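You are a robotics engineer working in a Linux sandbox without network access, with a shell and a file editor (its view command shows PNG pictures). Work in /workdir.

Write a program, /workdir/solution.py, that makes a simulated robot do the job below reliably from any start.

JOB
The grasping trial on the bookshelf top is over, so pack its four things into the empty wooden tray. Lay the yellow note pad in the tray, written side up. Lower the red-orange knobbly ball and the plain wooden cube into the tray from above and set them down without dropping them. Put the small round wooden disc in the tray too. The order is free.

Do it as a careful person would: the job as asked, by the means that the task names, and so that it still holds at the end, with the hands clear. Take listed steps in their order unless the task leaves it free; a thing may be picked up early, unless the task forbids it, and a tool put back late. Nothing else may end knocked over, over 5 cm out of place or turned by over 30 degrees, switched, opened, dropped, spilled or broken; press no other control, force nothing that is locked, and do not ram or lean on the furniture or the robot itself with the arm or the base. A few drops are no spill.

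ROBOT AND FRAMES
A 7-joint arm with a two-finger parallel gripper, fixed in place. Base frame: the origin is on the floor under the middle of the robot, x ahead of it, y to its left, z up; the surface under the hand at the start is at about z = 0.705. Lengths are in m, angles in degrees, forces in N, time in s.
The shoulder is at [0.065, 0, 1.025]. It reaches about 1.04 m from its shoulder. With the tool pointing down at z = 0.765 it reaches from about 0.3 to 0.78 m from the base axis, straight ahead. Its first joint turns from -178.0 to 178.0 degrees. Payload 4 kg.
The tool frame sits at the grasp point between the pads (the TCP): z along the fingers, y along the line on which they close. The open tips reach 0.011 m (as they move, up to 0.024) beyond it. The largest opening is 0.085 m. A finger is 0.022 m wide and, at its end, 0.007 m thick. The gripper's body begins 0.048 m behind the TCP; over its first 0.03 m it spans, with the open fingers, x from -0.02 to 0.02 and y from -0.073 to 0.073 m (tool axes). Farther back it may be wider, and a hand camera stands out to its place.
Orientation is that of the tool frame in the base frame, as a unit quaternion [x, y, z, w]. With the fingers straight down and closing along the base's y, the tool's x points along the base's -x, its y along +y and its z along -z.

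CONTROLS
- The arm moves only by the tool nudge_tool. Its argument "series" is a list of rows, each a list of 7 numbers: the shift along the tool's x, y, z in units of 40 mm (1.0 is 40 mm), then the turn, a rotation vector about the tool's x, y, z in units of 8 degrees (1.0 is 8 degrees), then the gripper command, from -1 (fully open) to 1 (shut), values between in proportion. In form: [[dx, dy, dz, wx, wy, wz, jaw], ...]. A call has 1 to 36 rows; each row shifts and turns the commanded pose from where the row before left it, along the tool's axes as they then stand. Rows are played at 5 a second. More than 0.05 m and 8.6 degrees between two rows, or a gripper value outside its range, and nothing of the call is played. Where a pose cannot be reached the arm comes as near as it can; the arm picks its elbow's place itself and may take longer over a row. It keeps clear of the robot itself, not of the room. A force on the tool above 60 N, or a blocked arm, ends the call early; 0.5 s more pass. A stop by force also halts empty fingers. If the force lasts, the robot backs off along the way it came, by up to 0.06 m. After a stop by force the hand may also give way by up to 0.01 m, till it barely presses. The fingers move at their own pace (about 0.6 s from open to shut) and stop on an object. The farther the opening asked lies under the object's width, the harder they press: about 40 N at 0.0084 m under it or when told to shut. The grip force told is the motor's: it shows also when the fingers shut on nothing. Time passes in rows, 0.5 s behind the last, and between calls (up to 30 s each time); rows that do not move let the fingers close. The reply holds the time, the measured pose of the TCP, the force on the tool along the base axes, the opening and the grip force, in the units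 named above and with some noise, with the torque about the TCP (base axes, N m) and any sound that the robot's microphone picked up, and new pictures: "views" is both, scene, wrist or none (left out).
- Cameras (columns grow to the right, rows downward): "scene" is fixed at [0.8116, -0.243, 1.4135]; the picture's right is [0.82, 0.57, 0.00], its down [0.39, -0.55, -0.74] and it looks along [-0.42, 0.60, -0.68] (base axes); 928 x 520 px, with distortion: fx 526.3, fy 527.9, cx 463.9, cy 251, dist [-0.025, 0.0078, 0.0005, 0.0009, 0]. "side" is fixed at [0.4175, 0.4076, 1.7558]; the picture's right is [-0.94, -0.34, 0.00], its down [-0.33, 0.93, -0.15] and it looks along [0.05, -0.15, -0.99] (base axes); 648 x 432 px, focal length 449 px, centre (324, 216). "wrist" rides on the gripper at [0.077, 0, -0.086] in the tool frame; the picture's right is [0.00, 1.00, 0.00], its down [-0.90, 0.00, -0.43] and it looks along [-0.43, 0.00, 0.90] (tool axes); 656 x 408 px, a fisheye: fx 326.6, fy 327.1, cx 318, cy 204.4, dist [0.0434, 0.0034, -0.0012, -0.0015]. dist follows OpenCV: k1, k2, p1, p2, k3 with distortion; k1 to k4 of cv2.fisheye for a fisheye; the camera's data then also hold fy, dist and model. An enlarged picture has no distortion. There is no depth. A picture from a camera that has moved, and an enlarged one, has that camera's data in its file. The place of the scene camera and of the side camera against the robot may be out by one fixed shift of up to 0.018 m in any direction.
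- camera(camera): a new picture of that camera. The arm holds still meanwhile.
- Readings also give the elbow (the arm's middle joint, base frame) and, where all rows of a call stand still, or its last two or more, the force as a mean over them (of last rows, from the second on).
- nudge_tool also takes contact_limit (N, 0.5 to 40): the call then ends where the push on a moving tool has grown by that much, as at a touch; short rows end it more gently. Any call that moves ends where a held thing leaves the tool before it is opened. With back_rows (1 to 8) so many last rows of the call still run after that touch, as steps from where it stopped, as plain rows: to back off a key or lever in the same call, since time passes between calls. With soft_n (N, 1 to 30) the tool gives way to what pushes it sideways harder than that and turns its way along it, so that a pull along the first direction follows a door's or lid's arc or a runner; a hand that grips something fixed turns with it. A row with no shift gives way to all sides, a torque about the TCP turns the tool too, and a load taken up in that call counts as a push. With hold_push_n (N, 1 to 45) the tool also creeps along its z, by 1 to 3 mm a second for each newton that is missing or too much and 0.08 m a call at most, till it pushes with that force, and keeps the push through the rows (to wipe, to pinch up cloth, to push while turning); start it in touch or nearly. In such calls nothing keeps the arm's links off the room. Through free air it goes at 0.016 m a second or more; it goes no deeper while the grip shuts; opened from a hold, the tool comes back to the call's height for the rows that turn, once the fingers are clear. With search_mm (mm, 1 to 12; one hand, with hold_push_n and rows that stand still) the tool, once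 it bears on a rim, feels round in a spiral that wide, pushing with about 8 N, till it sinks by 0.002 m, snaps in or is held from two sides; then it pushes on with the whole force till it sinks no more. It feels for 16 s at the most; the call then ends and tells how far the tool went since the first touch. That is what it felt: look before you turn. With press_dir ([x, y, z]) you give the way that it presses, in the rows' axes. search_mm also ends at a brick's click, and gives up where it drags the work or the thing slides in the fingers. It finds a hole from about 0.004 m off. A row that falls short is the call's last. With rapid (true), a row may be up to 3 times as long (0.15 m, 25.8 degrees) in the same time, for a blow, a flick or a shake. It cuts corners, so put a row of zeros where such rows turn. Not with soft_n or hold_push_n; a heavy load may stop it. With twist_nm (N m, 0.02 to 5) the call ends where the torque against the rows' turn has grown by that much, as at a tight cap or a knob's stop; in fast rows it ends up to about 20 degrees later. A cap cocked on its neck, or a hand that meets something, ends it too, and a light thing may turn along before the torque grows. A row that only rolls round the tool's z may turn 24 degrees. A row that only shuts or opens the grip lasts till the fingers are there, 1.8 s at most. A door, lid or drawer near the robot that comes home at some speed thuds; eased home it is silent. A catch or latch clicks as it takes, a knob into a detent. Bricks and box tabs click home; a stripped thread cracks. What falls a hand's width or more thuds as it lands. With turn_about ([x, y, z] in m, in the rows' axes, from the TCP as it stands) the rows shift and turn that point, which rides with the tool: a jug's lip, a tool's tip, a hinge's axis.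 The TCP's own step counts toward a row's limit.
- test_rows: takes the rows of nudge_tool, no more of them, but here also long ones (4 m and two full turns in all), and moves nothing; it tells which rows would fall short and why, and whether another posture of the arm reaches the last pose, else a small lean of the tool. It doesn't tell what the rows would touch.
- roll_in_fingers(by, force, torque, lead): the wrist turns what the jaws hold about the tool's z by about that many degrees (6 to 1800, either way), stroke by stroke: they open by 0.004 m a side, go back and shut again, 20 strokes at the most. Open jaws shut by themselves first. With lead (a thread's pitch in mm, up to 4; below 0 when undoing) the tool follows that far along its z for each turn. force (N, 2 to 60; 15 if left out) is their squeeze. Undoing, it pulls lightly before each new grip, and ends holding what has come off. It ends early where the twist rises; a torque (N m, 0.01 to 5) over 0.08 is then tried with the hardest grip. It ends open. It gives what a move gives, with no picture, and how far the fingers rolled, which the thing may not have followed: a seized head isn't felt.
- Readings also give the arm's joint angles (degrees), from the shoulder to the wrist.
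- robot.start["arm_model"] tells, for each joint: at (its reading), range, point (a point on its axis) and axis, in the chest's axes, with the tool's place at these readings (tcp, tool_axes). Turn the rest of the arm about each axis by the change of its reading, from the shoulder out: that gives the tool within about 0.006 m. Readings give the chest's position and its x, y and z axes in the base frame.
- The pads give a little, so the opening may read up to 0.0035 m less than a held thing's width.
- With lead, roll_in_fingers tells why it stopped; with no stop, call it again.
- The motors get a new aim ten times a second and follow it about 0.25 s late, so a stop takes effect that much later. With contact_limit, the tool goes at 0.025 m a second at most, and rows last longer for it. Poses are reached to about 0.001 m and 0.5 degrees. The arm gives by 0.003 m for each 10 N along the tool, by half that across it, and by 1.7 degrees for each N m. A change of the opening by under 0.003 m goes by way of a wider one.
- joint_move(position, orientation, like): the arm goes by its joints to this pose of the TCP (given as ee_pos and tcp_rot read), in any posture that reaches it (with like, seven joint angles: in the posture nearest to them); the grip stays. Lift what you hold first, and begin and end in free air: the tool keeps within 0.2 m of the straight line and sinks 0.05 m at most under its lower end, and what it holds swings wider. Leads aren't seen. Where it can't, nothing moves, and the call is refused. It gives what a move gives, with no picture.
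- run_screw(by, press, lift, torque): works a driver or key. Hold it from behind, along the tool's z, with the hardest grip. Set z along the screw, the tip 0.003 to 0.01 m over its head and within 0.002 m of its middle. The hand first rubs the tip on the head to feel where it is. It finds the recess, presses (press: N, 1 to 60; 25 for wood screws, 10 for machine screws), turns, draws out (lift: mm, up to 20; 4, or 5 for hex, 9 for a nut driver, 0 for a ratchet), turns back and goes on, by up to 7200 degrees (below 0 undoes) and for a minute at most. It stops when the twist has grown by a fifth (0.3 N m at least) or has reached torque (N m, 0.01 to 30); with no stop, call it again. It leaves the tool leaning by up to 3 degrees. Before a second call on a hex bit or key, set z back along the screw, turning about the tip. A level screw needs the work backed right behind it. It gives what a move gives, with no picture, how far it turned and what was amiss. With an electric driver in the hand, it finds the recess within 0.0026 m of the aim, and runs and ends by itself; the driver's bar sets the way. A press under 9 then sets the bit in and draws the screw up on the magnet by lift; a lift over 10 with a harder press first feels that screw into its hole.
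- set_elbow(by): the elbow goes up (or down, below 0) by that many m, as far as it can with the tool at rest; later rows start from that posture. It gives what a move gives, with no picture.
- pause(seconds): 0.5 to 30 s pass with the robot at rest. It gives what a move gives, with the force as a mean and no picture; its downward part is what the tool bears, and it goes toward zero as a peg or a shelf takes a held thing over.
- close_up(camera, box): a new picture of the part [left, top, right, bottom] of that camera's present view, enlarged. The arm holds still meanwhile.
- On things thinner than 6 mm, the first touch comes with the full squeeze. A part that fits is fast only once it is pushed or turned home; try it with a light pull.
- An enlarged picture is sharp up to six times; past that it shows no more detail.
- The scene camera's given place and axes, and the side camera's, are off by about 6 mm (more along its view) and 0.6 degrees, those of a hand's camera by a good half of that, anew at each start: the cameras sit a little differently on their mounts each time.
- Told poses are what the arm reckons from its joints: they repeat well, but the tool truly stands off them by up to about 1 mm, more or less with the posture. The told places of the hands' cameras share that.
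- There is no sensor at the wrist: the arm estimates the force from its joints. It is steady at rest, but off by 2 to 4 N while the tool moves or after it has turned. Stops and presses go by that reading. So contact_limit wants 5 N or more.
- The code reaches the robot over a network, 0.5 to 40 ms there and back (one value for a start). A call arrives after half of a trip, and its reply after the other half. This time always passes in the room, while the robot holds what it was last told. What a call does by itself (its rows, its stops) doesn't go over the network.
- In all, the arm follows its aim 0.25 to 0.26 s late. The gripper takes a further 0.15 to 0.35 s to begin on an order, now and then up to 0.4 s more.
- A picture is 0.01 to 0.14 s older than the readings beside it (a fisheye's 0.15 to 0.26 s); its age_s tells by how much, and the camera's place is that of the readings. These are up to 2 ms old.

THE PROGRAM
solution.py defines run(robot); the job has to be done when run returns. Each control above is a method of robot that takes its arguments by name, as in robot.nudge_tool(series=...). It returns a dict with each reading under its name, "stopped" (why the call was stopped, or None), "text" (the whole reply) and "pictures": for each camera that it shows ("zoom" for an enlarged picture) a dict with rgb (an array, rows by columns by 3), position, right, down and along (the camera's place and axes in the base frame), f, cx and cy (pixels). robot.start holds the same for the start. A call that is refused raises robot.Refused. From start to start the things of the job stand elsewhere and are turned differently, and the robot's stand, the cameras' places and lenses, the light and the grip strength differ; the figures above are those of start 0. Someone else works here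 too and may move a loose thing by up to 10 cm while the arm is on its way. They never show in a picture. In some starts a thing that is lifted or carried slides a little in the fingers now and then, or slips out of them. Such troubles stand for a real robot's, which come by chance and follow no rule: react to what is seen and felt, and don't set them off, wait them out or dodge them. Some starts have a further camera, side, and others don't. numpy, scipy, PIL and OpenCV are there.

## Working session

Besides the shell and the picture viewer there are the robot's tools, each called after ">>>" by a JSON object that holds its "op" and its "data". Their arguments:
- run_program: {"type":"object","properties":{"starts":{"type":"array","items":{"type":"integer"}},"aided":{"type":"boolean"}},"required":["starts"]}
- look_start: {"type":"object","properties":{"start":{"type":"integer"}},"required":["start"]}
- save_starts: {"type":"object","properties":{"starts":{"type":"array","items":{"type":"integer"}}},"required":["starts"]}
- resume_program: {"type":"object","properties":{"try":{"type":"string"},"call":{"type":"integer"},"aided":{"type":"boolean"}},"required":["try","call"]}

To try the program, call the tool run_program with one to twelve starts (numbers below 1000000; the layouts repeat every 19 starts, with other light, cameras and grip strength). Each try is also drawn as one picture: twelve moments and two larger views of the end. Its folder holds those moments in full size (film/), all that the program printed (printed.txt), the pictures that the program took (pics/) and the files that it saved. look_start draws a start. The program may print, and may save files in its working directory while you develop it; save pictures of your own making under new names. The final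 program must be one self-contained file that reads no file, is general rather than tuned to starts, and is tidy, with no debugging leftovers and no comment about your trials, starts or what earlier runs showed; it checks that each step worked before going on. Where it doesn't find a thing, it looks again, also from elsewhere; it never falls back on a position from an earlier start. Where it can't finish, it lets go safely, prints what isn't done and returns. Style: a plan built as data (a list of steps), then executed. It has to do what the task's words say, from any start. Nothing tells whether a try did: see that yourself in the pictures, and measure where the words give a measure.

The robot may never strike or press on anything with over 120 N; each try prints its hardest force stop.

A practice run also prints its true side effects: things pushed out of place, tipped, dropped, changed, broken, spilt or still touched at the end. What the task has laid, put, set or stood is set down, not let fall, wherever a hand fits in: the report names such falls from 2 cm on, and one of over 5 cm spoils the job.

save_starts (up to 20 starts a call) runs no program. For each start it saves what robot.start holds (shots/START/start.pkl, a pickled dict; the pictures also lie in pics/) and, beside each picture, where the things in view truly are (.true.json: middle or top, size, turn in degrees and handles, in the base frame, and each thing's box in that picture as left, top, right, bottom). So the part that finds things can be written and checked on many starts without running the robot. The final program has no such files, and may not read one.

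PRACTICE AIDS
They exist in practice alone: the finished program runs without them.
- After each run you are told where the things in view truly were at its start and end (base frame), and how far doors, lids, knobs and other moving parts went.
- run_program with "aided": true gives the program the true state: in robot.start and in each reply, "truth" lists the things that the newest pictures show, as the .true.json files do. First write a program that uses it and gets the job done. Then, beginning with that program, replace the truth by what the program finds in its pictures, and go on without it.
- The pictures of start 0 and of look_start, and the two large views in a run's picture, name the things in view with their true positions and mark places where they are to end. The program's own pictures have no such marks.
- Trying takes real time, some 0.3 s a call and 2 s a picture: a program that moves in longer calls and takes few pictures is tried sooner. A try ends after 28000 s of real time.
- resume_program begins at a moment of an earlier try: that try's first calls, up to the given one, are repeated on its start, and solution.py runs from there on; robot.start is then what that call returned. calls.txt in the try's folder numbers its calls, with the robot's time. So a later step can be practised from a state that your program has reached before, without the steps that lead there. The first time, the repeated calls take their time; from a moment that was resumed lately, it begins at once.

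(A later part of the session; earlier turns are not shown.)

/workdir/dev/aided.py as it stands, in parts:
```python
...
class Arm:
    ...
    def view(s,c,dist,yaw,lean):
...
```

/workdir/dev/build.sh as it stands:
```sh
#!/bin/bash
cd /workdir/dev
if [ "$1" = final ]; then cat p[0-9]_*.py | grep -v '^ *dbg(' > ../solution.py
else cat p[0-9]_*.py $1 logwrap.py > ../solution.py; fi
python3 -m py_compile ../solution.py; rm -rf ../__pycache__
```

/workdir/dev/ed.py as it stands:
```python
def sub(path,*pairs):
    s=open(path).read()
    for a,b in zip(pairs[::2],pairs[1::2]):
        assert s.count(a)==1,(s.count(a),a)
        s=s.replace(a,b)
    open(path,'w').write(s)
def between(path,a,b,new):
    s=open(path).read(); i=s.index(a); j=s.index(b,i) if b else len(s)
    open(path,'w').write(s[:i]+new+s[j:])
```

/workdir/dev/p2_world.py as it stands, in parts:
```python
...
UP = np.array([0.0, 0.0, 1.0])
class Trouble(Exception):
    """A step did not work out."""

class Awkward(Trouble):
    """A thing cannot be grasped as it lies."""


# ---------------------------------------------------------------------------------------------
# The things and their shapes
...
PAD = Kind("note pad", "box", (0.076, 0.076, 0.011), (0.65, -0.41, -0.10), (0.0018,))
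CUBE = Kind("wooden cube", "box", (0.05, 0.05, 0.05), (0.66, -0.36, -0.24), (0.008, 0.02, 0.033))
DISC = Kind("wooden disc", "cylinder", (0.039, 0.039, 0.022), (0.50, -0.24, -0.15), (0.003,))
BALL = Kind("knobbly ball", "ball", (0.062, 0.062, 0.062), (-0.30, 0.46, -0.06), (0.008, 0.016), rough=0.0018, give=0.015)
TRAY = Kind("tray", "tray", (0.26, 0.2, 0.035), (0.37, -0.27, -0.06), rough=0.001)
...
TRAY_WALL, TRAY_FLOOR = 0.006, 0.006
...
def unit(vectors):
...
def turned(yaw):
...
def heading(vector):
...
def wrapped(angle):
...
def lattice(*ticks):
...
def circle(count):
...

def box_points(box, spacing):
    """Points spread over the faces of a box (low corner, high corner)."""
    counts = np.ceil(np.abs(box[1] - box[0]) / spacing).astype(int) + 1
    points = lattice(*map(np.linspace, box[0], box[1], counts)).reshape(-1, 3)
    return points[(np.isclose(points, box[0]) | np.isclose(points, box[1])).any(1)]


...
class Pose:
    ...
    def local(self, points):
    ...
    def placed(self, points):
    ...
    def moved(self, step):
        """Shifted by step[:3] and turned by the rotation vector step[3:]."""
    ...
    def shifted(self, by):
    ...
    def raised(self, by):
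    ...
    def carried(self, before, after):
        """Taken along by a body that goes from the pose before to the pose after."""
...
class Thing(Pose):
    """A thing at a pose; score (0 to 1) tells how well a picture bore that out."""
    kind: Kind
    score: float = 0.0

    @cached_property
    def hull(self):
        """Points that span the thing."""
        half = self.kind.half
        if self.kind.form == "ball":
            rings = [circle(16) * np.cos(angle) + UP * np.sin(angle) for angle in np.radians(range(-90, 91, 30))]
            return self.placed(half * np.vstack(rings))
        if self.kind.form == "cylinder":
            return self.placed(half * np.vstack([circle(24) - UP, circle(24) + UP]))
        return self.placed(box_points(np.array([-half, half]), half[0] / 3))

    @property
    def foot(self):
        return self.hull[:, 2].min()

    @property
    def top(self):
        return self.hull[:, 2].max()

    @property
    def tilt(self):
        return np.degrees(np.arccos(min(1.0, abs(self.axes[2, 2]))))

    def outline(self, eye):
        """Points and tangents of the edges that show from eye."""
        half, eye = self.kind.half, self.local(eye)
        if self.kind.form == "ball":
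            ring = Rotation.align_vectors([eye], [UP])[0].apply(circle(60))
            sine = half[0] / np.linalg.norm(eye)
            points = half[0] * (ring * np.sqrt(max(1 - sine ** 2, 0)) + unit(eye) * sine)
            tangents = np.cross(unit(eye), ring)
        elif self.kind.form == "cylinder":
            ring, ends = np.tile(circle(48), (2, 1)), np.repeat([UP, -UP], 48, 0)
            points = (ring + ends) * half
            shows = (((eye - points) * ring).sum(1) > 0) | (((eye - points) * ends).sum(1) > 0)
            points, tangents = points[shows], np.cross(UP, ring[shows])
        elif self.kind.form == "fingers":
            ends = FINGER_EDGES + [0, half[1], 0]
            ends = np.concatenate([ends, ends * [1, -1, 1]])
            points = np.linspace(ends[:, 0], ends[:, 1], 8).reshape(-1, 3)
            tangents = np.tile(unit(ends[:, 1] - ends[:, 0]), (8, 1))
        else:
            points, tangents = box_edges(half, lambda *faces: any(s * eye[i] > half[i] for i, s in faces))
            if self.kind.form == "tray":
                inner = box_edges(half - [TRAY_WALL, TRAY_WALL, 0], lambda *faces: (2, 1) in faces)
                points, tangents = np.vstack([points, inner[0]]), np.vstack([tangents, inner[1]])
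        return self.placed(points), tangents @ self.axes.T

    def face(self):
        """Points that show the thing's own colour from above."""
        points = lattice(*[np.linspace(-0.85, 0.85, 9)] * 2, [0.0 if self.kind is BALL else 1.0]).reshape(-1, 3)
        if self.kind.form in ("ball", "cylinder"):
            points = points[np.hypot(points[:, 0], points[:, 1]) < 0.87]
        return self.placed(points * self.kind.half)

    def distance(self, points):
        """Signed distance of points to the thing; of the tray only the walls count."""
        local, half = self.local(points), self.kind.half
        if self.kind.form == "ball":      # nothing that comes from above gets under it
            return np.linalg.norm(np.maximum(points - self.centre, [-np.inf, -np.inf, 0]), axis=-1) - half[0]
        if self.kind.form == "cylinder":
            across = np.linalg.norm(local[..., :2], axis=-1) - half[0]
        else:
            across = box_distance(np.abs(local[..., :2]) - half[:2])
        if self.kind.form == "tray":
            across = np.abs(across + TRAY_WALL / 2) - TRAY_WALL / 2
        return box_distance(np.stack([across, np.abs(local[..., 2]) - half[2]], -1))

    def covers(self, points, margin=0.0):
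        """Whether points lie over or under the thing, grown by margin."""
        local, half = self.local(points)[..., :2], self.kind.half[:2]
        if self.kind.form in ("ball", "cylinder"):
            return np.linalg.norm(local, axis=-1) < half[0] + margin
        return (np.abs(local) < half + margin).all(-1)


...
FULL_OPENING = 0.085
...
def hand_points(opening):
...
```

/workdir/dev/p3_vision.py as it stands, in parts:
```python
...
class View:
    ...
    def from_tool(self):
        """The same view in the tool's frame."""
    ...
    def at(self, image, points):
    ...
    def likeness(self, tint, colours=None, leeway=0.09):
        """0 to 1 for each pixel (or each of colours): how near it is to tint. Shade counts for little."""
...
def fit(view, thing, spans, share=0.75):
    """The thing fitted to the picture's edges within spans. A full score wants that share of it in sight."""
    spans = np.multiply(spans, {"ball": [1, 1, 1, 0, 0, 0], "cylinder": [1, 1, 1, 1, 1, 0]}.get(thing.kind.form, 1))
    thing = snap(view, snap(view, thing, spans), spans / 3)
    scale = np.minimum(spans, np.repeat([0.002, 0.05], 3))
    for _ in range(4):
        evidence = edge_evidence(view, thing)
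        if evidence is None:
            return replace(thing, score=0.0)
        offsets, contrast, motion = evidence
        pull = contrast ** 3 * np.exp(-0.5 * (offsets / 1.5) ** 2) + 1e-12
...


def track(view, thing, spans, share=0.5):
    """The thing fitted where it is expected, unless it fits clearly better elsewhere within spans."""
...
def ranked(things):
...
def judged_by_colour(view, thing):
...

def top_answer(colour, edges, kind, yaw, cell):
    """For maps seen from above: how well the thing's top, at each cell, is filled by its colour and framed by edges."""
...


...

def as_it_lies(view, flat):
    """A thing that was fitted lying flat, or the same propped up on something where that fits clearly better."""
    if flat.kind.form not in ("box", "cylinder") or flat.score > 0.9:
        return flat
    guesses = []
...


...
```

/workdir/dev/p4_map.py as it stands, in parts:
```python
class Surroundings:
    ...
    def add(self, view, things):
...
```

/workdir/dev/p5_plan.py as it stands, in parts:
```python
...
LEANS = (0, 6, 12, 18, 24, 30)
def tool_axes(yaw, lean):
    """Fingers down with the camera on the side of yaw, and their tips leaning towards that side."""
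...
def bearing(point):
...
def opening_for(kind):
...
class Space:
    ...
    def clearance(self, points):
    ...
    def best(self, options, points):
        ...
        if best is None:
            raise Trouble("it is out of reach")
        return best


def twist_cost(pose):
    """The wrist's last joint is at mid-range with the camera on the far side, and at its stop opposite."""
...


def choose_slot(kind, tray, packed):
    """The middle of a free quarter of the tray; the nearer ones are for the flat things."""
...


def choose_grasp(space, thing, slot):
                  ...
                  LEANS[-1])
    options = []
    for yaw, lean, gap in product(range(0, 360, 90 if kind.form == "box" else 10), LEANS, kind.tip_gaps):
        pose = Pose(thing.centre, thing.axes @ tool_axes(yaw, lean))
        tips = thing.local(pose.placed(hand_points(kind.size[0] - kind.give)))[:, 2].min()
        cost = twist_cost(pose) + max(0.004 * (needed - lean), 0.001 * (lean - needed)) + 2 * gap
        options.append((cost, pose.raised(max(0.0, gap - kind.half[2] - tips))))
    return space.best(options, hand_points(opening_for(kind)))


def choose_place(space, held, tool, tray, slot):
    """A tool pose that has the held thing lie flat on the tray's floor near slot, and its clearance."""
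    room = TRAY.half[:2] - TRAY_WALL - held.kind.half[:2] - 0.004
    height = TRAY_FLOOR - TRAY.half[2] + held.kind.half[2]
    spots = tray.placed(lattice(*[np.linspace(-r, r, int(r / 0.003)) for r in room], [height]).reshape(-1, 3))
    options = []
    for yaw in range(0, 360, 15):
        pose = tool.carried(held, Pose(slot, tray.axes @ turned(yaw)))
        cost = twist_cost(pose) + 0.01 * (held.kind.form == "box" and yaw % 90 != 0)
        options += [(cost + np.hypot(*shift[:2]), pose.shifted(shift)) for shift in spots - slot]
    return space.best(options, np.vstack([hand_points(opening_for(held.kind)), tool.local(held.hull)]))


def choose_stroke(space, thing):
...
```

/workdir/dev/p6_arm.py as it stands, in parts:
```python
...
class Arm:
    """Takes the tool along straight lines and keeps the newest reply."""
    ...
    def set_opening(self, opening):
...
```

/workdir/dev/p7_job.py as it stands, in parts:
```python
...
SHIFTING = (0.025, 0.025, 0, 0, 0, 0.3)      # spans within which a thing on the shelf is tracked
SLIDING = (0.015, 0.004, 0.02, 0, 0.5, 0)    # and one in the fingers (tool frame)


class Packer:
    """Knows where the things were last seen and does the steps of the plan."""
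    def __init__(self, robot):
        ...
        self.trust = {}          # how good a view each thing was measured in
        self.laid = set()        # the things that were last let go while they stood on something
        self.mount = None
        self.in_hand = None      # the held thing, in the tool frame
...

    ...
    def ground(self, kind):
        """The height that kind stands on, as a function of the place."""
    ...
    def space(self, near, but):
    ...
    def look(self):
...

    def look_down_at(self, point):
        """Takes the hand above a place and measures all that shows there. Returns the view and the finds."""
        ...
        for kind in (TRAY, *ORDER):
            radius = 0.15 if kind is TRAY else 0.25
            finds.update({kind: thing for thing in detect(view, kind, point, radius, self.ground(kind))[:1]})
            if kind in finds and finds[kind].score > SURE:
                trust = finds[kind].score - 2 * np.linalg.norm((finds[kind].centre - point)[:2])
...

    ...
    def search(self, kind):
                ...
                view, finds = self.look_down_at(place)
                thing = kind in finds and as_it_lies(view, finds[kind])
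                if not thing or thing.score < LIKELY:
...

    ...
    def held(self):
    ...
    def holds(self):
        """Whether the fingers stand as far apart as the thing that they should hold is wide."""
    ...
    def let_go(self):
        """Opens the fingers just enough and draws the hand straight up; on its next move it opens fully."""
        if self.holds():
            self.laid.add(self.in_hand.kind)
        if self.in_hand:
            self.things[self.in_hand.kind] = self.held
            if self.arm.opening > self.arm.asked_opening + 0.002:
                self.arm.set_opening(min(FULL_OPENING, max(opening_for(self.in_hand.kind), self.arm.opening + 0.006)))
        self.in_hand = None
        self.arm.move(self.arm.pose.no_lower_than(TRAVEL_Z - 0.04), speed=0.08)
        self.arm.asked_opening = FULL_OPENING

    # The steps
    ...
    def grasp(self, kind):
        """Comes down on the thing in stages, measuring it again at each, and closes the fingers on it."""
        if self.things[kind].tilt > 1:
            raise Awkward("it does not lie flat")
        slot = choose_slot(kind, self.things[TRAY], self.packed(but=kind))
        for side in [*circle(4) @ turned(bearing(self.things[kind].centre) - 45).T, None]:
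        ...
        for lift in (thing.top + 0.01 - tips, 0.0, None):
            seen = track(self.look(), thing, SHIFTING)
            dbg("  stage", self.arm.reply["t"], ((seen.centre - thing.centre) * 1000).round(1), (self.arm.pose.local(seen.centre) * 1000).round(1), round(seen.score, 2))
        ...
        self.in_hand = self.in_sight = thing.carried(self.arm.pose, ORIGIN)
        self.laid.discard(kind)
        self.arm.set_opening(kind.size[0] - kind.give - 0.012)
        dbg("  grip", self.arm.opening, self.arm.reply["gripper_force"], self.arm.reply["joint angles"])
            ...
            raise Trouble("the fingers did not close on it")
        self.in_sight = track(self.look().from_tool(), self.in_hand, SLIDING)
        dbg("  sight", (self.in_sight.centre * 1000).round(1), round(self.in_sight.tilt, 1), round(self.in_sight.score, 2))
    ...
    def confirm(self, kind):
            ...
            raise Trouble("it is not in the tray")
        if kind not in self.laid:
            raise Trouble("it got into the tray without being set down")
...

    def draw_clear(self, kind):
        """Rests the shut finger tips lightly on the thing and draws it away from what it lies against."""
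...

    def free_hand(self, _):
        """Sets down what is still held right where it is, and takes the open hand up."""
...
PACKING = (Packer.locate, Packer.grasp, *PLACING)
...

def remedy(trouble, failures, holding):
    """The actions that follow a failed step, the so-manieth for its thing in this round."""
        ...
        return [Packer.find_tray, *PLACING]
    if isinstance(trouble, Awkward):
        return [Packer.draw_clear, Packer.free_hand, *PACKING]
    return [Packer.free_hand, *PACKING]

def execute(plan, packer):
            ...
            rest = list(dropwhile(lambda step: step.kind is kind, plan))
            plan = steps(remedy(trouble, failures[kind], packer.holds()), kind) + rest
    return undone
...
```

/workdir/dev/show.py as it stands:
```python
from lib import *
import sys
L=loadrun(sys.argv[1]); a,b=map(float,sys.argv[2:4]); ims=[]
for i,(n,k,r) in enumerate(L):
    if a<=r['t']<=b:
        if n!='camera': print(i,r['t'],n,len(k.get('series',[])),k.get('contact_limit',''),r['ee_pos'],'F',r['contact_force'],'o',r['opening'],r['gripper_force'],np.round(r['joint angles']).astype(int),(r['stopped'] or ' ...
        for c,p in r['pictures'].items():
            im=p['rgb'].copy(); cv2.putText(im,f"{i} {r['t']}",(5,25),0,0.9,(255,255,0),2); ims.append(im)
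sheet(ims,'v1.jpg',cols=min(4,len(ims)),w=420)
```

View /workdir/dev/v1.jpg

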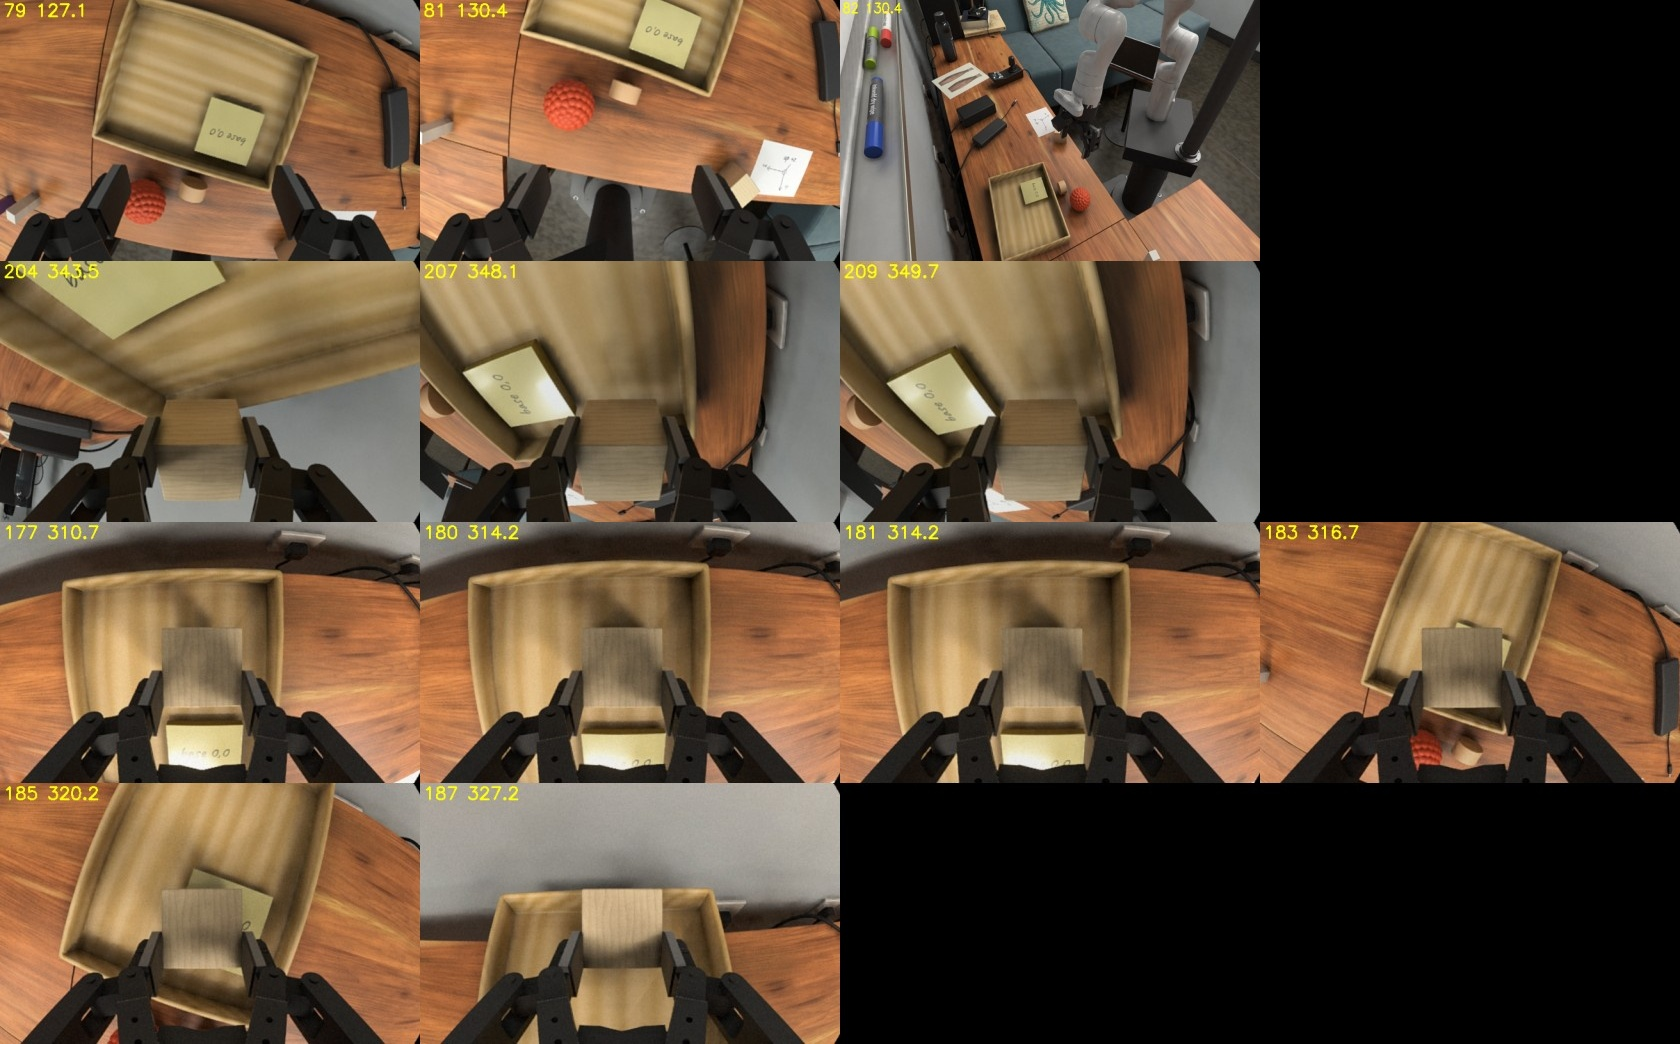

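```bash
cd /workdir/dev; sed -n '128,156p' ../runs/013_start202/dbg.txt | grep -v '  look' | cut -c1-200; echo; awk '/grasp wooden cube/{f=1} f' ../runs/013_start203/dbg.txt | head -48 | cut -c1-170; python3 show.py ../runs/013_start203 296 330 | cut -c1-170
```

```text
TROUBLE the wooden disc is nowhere to be seen
free_hand wooden disc 297.8
locate wooden cube 300.7
grasp wooden cube 309.7
  grasp [0.4134 0.2205 0.7341] 12 0 0.0853
  stage 313.7 [-0.1 -0.3  0. ] [-1.6  0.6 78.5] 0.91
  stage 316.0 [ 0.1 -0.3  0. ] [-0.2  0.1 52.7] 0.86
  stage 319.1 [-0.2 -0.2  0. ] [ 0.1 -0.1  3.6] 0.88
  grip 0.0499 42.4 [37.9, 43.4, 8.8, 113.0, -14.4, 24.6, -6.3]
  sight [-0.   0.2  4.1] 0.3 0.85
carry wooden cube 320.8
  place [0.503  0.5166 0.7396] [0.4998 0.5158 0.7225] 37 0.0195
  height 0.055
  hold 323.1 [-0.4  0.1  4.3] 0.4 0.8 0.8 0.0499 0.0004
  place [0.503  0.5166 0.7396] [0.4998 0.5158 0.7225] 37 0.0195
INJECTED DROP wooden cube 329.2
TROUBLE DROP
find_tray wooden cube 329.2
  hold 331.8 [-9.9 -0.8  6.9] 36.6 0.27 0.66 0.0499 0.0299
carry wooden cube 331.8
  place [0.4963 0.5199 0.7352] [0.4997 0.5154 0.7225] -173 0.007
  height 0.055
  hold 336.4 [-9.7 -1.8  8.2] 39.2 0.56 0.56 0.0499 0.0029
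  place [0.4963 0.5199 0.7352] [0.4997 0.5154 0.7225] -173 0.007

grasp wooden cube 283.8
  grasp [0.3099 0.4368 0.7364] 95 18 0.0219
  stage 288.1 [ 0.  -0.5  0. ] [-26.4   0.8  77.1] 0.86
  stage 290.3 [0.2 0.2 0. ] [-17.5  -0.1  52.5] 0.87
  stage 293.3 [-0.   0.2  0. ] [-2.1  0.4  6.5] 0.78
  grip 0.0499 24.7 [43.1, 47.0, -14.2, 110.0, -10.0, 11.0, 52.3]
  sight [-2.7  0.1  7.7] 17.9 0.82
carry wooden cube 295.0
  place [0.4803 0.6785 0.7428] [0.4864 0.6702 0.7225] 42 0.0144
  height 0.066
  hold 297.5 [-2.8  0.1  7.5] 18.0 0.81 0.81 0.0499 0.0002
  place [0.4803 0.6785 0.7428] [0.4864 0.6702 0.7225] 42 0.0144
INJECTED DROP wooden cube 302.4
TROUBLE DROP
find_tray wooden cube 302.4
  hold 304.3 [10.3 -4.2 23.5] 18.4 0.08 0.56 0.0504 0.0161
  look 304.3 [0.417 0.663] [('tray', [0.416, 0.6631], 0.68)]
carry wooden cube 304.3
  place [0.4795 0.6786 0.7428] [0.4856 0.6703 0.7225] 42 0.0144
  height 0.055
  hold 307.7 [12.6  5.9 15.7] 18.5 0.12 0.67 0.0504 0.0157
  place [0.4674 0.6665 0.7456] [0.4856 0.6703 0.7225] 42 0.0138
set_down wooden cube 310.7
  hold 310.7 [12.8  6.7 16.9] 18.4 0.56 0.56 0.0504 0.0013
  tray 0.87
  place [0.4674 0.6665 0.7456] [0.4856 0.6703 0.7225] 42 0.0138
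  hold 314.2 [13.5  7.3  8.9] 22.6 0.57 0.76 0.0499 0.009
  tray 0.85
  hold 314.2 [13.3  7.2  8.6] 23.6 0.76 0.76 0.0499 0.0009
  down True 0.0357 [ 0.0003 -0.0009  0.0306]
TROUBLE it did not come down on the tray's floor
find_tray wooden cube 314.2
  hold 316.7 [14.3  7.3 11.9] 18.5 0.53 0.53 0.0499 0.0053
  look 316.7 [0.416 0.663] [('tray', [0.4164, 0.6626], 0.66), ('wooden disc', [0.3244, 0.4912], 0.52)]
carry wooden cube 316.7
  place [0.4677 0.6677 0.7378] [0.486  0.6698 0.7225] 42 0.0102
  height 0.055
  hold 320.2 [ 9.6  8.1 -5.9] 53.6 0.53 0.71 0.0499 0.0337
  place [0.4969 0.7139 0.7234] [0.486  0.6698 0.7225] 42 0.0039
set_down wooden cube 327.2
  hold 327.2 [ 15.5  12.4 -23.2] 57.4 0.35 0.82 0.0499 0.0197
  tray 0.28
TROUBLE the tray has moved
find_tray wooden cube 327.2
  hold 330.1 [ 14.9  11.  -21.9] 56.2 0.64 0.68 0.0499 0.002
  look 330.1 [0.416 0.663] [('tray', [0.4489, 0.6896], 0.52), ('note pad', [0.4297, 0.6283], 0.52)]
  hold 333.9 [ 14.8  10.9 -21.9] 56.1 0.63 0.7 0.0499 0.0021
  look 333.9 [0.423 0.678] [('tray', [0.4452, 0.6856], 0.62)]
167 297.5 nudge_tool 7  [0.3094, 0.4358, 0.803] F [-0.9, -0.7, -0.8] o 0.0499 25.1 [ 43  38 -14 109 -10  20  50] 
169 299.6 nudge_tool 6  [0.3645, 0.5139, 0.8036] F [-0.7, 0.4, -0.9] o 0.0499 25.1 [ 55  44  -1  93 -15  27  34] 
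170 300.9 nudge_tool 3  [0.3645, 0.514, 0.8037] F [-1.1, 0.4, 0.4] o 0.058 0.1 [ 55  44  -1  93 -14  27  34] 
171 302.4 nudge_tool 3  [0.3639, 0.5141, 0.8044] F [0.1, 0.3, 2.7] o 0.0504 24.7 [ 55  44  -1  93 -15  27  34] 
172 304.3 nudge_tool 7  [0.38, 0.5972, 0.8731] F [-1.2, 0.6, 0.2] o 0.0504 24.7 [ 68  43  11  81 -14  32  11] 
174 307.7 nudge_tool 7  [0.38, 0.5973, 0.7945] F [-1.7, 1.6, -0.2] o 0.0504 25.0 [ 66  50   8  84 -15  22  12] 
176 310.7 nudge_tool 8  [0.4674, 0.6669, 0.7949] F [-0.3, 1.3, -1.0] o 0.0504 24.4 [ 67  68  22  41 -18  55 -11] 
178 312.4 nudge_tool 3  [0.4675, 0.6668, 0.795] F [-0.3, 1.3, -0.6] o 0.0504 24.6 [ 67  68  22  41 -18  55 -11] 
179 314.2 nudge_tool 10 6 [0.4677, 0.6656, 0.7762] F [-0.6, -0.1, 0.1] o 0.0499 25.2 [ 67  69  22  43 -18  53 -11] stopped in row 7: the force on the tool changed by as m
182 316.7 nudge_tool 8  [0.3794, 0.5969, 0.8752] F [-0.9, -1.5, -1.2] o 0.0499 24.5 [ 68  43  11  82 -15  32  12] 
184 320.2 nudge_tool 8  [0.3798, 0.5965, 0.7878] F [0.2, -1.5, -0.1] o 0.0499 25.3 [ 66  51   7  85 -16  20  14] 
186 327.2 nudge_tool 10  [0.4965, 0.7138, 0.7724] F [-0.8, 0.3, -2.3] o 0.0499 24.9 [ 78  69  28  71 -32  -5  -3] 
```

```bash
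cd /workdir/dev; python3 - <<'EOF'
from ed import *
sub('p2_world.py','''

class Awkward(Trouble):
    """A thing cannot be grasped as it lies."""
''','',
'''    score: float = 0.0

    @cached_property
    def hull(self):
        """Points that span the thing."""
        half = self.kind.half
''','''    score: float = 0.0
    on_edge: bool = False    # a cylinder that stands on its rim has its axis along x instead of z

    def as_stood(self, vectors):
        return vectors[..., ::-1] if self.on_edge else vectors

    @property
    def half(self):
        return self.as_stood(self.kind.half)

    @property
    def is_round(self):
        """Seen from above."""
        return self.kind.form in ("ball", "cylinder") and not self.on_edge

    @cached_property
    def hull(self):
        """Points that span the thing."""
        half = self.half
''','''half * np.vstack([circle(24) - UP, circle(24) + UP]))''','''half * self.as_stood(np.vstack([circle(24) - UP, circle(24) + UP])))''',
'''        half, eye = self.kind.half, self.local(eye)
''','''        half, eye = self.half, self.local(eye)
''','''            ring, ends = np.tile(circle(48), (2, 1)), np.repeat([UP, -UP], 48, 0)
            points = (ring + ends) * half
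            shows = (((eye - points) * ring).sum(1) > 0) | (((eye - points) * ends).sum(1) > 0)
            points, tangents = points[shows], np.cross(UP, ring[shows])
''','''            points, tangents = map(self.as_stood, cylinder_edges(self.kind.half, self.as_stood(eye)))
''','''def box_points(box, spacing):''','''def cylinder_edges(half, eye):
    """Points and tangents along the rims and the sides of an upright cylinder, as they show from eye."""
    ring, ends = np.tile(circle(48), (2, 1)), np.repeat([UP, -UP], 48, 0)
    rims = (ring + ends) * half
    shows = (((eye - rims) * ring).sum(1) > 0) | (((eye - rims) * ends).sum(1) > 0)
    graze = np.degrees(np.arccos(half[0] / max(half[0], np.hypot(*eye[:2]))))
    sides = [turned(heading(eye) + angle) @ [half[0], 0, share * half[2]] for angle in (-graze, graze)
             for share in np.linspace(-0.8, 0.8, int(10 * np.hypot(*unit(eye)[:2]) ** 2))]
    return np.vstack([rims[shows], *sides]), np.vstack([np.cross(UP, ring[shows]), *[UP] * len(sides)])


def box_points(box, spacing):''',
'''        if self.kind.form in ("ball", "cylinder"):
            points = points[np.hypot(points[:, 0], points[:, 1]) < 0.87]
        return self.placed(points * self.kind.half)''','''        if self.is_round:
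            points = points[np.hypot(points[:, 0], points[:, 1]) < 0.87]
        return self.placed(points * self.half)''',
'local, half = self.local(points), self.kind.half','local, half = self.local(points), self.half',
'''        if self.kind.form == "cylinder":
            across''','''        if self.is_round:
            across''',
'''self.kind.half[:2]
        if self.kind.form in ("ball", "cylinder"):''','''self.half[:2]
        if self.is_round:''')
sub('p3_vision.py','''    spans = np.multiply(spans, {"ball": [1, 1, 1, 0, 0, 0], "cylinder": [1, 1, 1, 1, 1, 0]}.get(thing.kind.form, 1))
''','''    spans = np.multiply(spans, [1, 1, 1, *[thing.kind is not BALL] * 2, not thing.is_round])
''','''    if flat.kind.form not in ("box", "cylinder") or flat.score > 0.9:''','''    if flat.kind is BALL or flat.score > 0.9:''')
between('p3_vision.py','def top_answer','def as_it_lies','''def top_answer(colour, edges, thing, cell):
    """How well the thing's top, at each cell of maps seen from above, is filled by its colour and framed by edges."""
    count = int(np.linalg.norm(thing.half[:2]) / cell) + 2
    points = thing.centre + lattice(*[np.arange(-count, count + 1) * cell] * 2, [0.0])[:, :, 0]
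    inside, frame = thing.covers(points), thing.covers(points, cell / 2) & ~thing.covers(points, -cell / 2)
    filled, framed = (cv2.filter2D(layer, -1, np.float32(mask / mask.sum()))
                      for layer, mask in ((colour, inside), (edges, frame)))
    return filled * framed ** 2


def detect(view, kind, near, radius, ground, on_edge=False):
    """Fitted poses of kind within radius of near, the best first. ground(point) is the height it stands on."""
    model = Thing(near, np.eye(3), kind, on_edge=on_edge)
    cell = 0.006 if kind is TRAY else 0.003
    ticks = np.arange(-radius - kind.size[0], radius + kind.size[0], cell)
    height = ground(near) + model.half[2] * (1 if kind is BALL else 2)
    plane = lattice(near[0] + ticks, near[1] + ticks, [height])[:, :, 0]
    colour, edges = (view.at(layer * view.open_sight, plane) for layer in (view.likeness(kind.tint), view.edges))
    yaws = [0] if model.is_round else range(0, 90 if kind.form == "box" else 180, 4 if kind is TRAY else 10)
    models = [replace(model, axes=turned(yaw)) for yaw in yaws]
    answers = np.array([top_answer(colour, edges, model, cell) for model in models])
    best = np.where(np.linalg.norm((plane - near)[..., :2], axis=-1) <= radius, answers.max(0), 0)
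    spans = (0.02, 0.02, 0, 0, 0, 0.1) if kind is TRAY else (0.012, 0.012, 0, 0, 0, 0.3)
    found = []
    while len(found) < 5 and best.max() > 0.01:
        i, j = np.unravel_index(best.argmax(), best.shape)
        best[np.linalg.norm(plane - plane[i, j], axis=-1) < 0.4 * kind.size[1]] = 0
        centre = np.array([*plane[i, j, :2], ground(plane[i, j]) + model.half[2]])
        guess = replace(models[answers[:, i, j].argmax()], centre=centre)
        found.append(judged_by_colour(view, fit(view, guess, spans)))
    return ranked(found)


''')
between('p5_plan.py','    options = []\n    for yaw, lean, gap',None,'''    options = []
    yaws = range(0, 360, 10 if thing.is_round else 180 if thing.on_edge else 90)
    for yaw, lean, gap in product(yaws, LEANS, kind.tip_gaps):
        pose = Pose(thing.centre, thing.axes @ tool_axes(yaw, lean))
        tips = thing.local(pose.placed(hand_points(kind.size[0] - kind.give)))[:, 2].min()
        pose = pose.shifted(max(0.0, gap - thing.half[2] - tips) * thing.axes[:, 2])
        options.append((awkwardness(pose) + max(0.004 * (needed - lean), 0.001 * (lean - needed)) + 2 * gap, pose))
    return space.best(options, hand_points(opening_for(kind)))


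def choose_place(space, held, tool, tray, slot):
    """A tool pose that has the held thing lie flat on the tray's floor near slot, and its clearance."""
    room = TRAY.half[:2] - TRAY_WALL - held.kind.half[:2] - 0.004
    height = TRAY_FLOOR - TRAY.half[2] + held.half[2]
    spots = tray.placed(lattice(*[np.linspace(-r, r, int(r / 0.003)) for r in room], [height]).reshape(-1, 3))
    options = []
    for yaw in range(0, 360, 15):
        pose = tool.carried(held, Pose(slot, tray.axes @ turned(yaw)))
        cost = awkwardness(pose) + 0.01 * (not held.is_round and yaw % 90 != 0)
        options += [(cost + np.hypot(*shift[:2]), pose.shifted(shift)) for shift in spots - slot]
    return space.best(options, np.vstack([hand_points(opening_for(held.kind)), tool.local(held.hull)]))
''')
between('p5_plan.py','def twist_cost','def choose_slot','''def awkwardness(pose):
    """A cost for a tool that is far from upright, or twisted far from having its camera on the far side."""
    twist = abs(wrapped(heading(pose.axes[:, 0]) - bearing(pose.centre)))
    return (0.0001 * twist + 0.002 * max(0.0, twist - 150)
            + 0.3 * abs(pose.axes[2, 1]) + max(0.0, abs(pose.axes[2, 0]) - 0.5))


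''')
between('p7_job.py','    def draw_clear','    def free_hand','')
sub('p7_job.py','''    if isinstance(trouble, Awkward):
        return [Packer.draw_clear, Packer.free_hand, *PACKING]
''','','def remedy(trouble, failures','def remedy(failures','remedy(trouble, failures[kind]','remedy(failures[kind]',
'''        if self.things[kind].tilt > 1:
            raise Awkward("it does not lie flat")
''','','raise Awkward(','raise Trouble(',
'''        self.laid = set()        # the things that were last let go while they stood on something
''','''        self.dropped = {}        # for each thing that has ever slipped out, whether it still lies as it fell
''','''            radius = 0.15 if kind is TRAY else 0.25
            finds.update({kind: thing for thing in detect(view, kind, point, radius, self.ground(kind))[:1]})
''','''            finds.update({kind: thing for thing in self.candidates(view, kind, point)[:1]})
''','''    def look_down_at(self, point):''','''    def candidates(self, view, kind, near):
        """Poses of kind in the hand camera's view. What has fallen may lean on something or stand on edge."""
        found = detect(view, kind, near, 0.15 if kind is TRAY else 0.25, self.ground(kind))
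        if kind in self.dropped:
            found = [as_it_lies(view, thing) for thing in found[:2]]
            if kind is DISC:
                found += [thing for thing in detect(view, kind, near, 0.15, self.ground(kind), on_edge=True)
                          if thing.score > 0.7]
        return ranked(found)

    def look_down_at(self, point):''','''thing = kind in finds and as_it_lies(view, finds[kind])''','thing = finds.get(kind)',
'''        if self.holds():
            self.laid.add(self.in_hand.kind)
        if self.in_hand:
            self.things[self.in_hand.kind] = self.held
            if self.arm.opening > self.arm.asked_opening + 0.002:
                self.arm.set_opening(min(FULL_OPENING, max(opening_for(self.in_hand.kind), self.arm.opening + 0.006)))
''','''        if self.in_hand:
            kind = self.in_hand.kind
            self.things[kind] = self.held
            if kind in self.dropped or not self.holds():
                self.dropped[kind] = not self.holds()
            if self.arm.opening > self.arm.asked_opening + 0.002:
                self.arm.set_opening(min(FULL_OPENING, max(opening_for(kind), self.arm.opening + 0.006)))
''','''        self.laid.discard(kind)
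''','','if kind not in self.laid:','if self.dropped.get(kind):',
'seen = track(self.look(), thing, SHIFTING)','seen = track(self.look(), thing, SHIFTING if thing.tilt < 1 else LEANING)',
'''SLIDING = (0.015, 0.004, 0.02, 0, 0.5, 0)    # and one in the fingers (tool frame)
''','''LEANING = (0.005, 0.005, 0.005, 0.1, 0.1, 0.1)
SLIDING = (0.015, 0, 0.02, 0, 0.5, 0)        # and one in the fingers (tool frame)
''','track(self.look().from_tool(), self.in_hand, SLIDING)','track(self.look().from_tool(), self.in_hand, (0.015, 0.004, 0.02, 0, 0.5, 0))')
EOF
cat > inj_slide.py <<'EOF'


# ---- development only: takes a shifted grip behind the program's back before each first lift ----
import sys as _sys, random as _random, zlib as _zlib
_rng = _random.Random(); _done = set(); _move = Arm.move
def _move2(self, *goals, speed=0.2):
    f = _sys._getframe(1)
    if f.f_code.co_name == 'carry' and len(goals) == 1:
        p = f.f_locals['self']; kind = p.in_hand.kind
        if kind not in _done:
            _done.add(kind)
            X, Z, A = {PAD: (0.015, 0.005, 15), DISC: (0.005, 0.012, 20), CUBE: (0.015, 0.025, 22), BALL: (0.005, 0.012, 10)}[kind]
            s = _rng.choice([0.4, 1, 1])
            dx, dz, a = s * _rng.uniform(-X, X), s * _rng.uniform(0.2 * Z, Z), s * _rng.uniform(-A, A)
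            pose = self.pose; pts = hand_points(kind.size[0])
            q = pose.moved(np.r_[dx * unit(pose.axes[:, 0] * [1, 1, 0]), np.radians(a) * pose.axes[:, 1]])
            q = q.raised(pose.placed(pts)[:, 2].min() - q.placed(pts)[:, 2].min() + dz)
            asked = self.asked_opening
            self.set_opening(opening_for(kind)); _move(self, q, speed=0.03); self.set_opening(asked)
            _move(self, self.pose.raised(0.03), speed=0.05)
            dbg('INJECTED SLIDE', kind.name, self.reply['t'], round(dx, 4), round(dz, 4), round(a))
    return _move(self, *goals, speed=speed)
Arm.move = _move2
_run0 = run
def run(robot):
    _rng.seed(_zlib.crc32(robot.start['pictures']['scene']['rgb'].tobytes()))
    robot.start['pictures'].pop('side', None)
    _run0(robot)
EOF
./build.sh inj_slide.py
```

```text
(no output)
```

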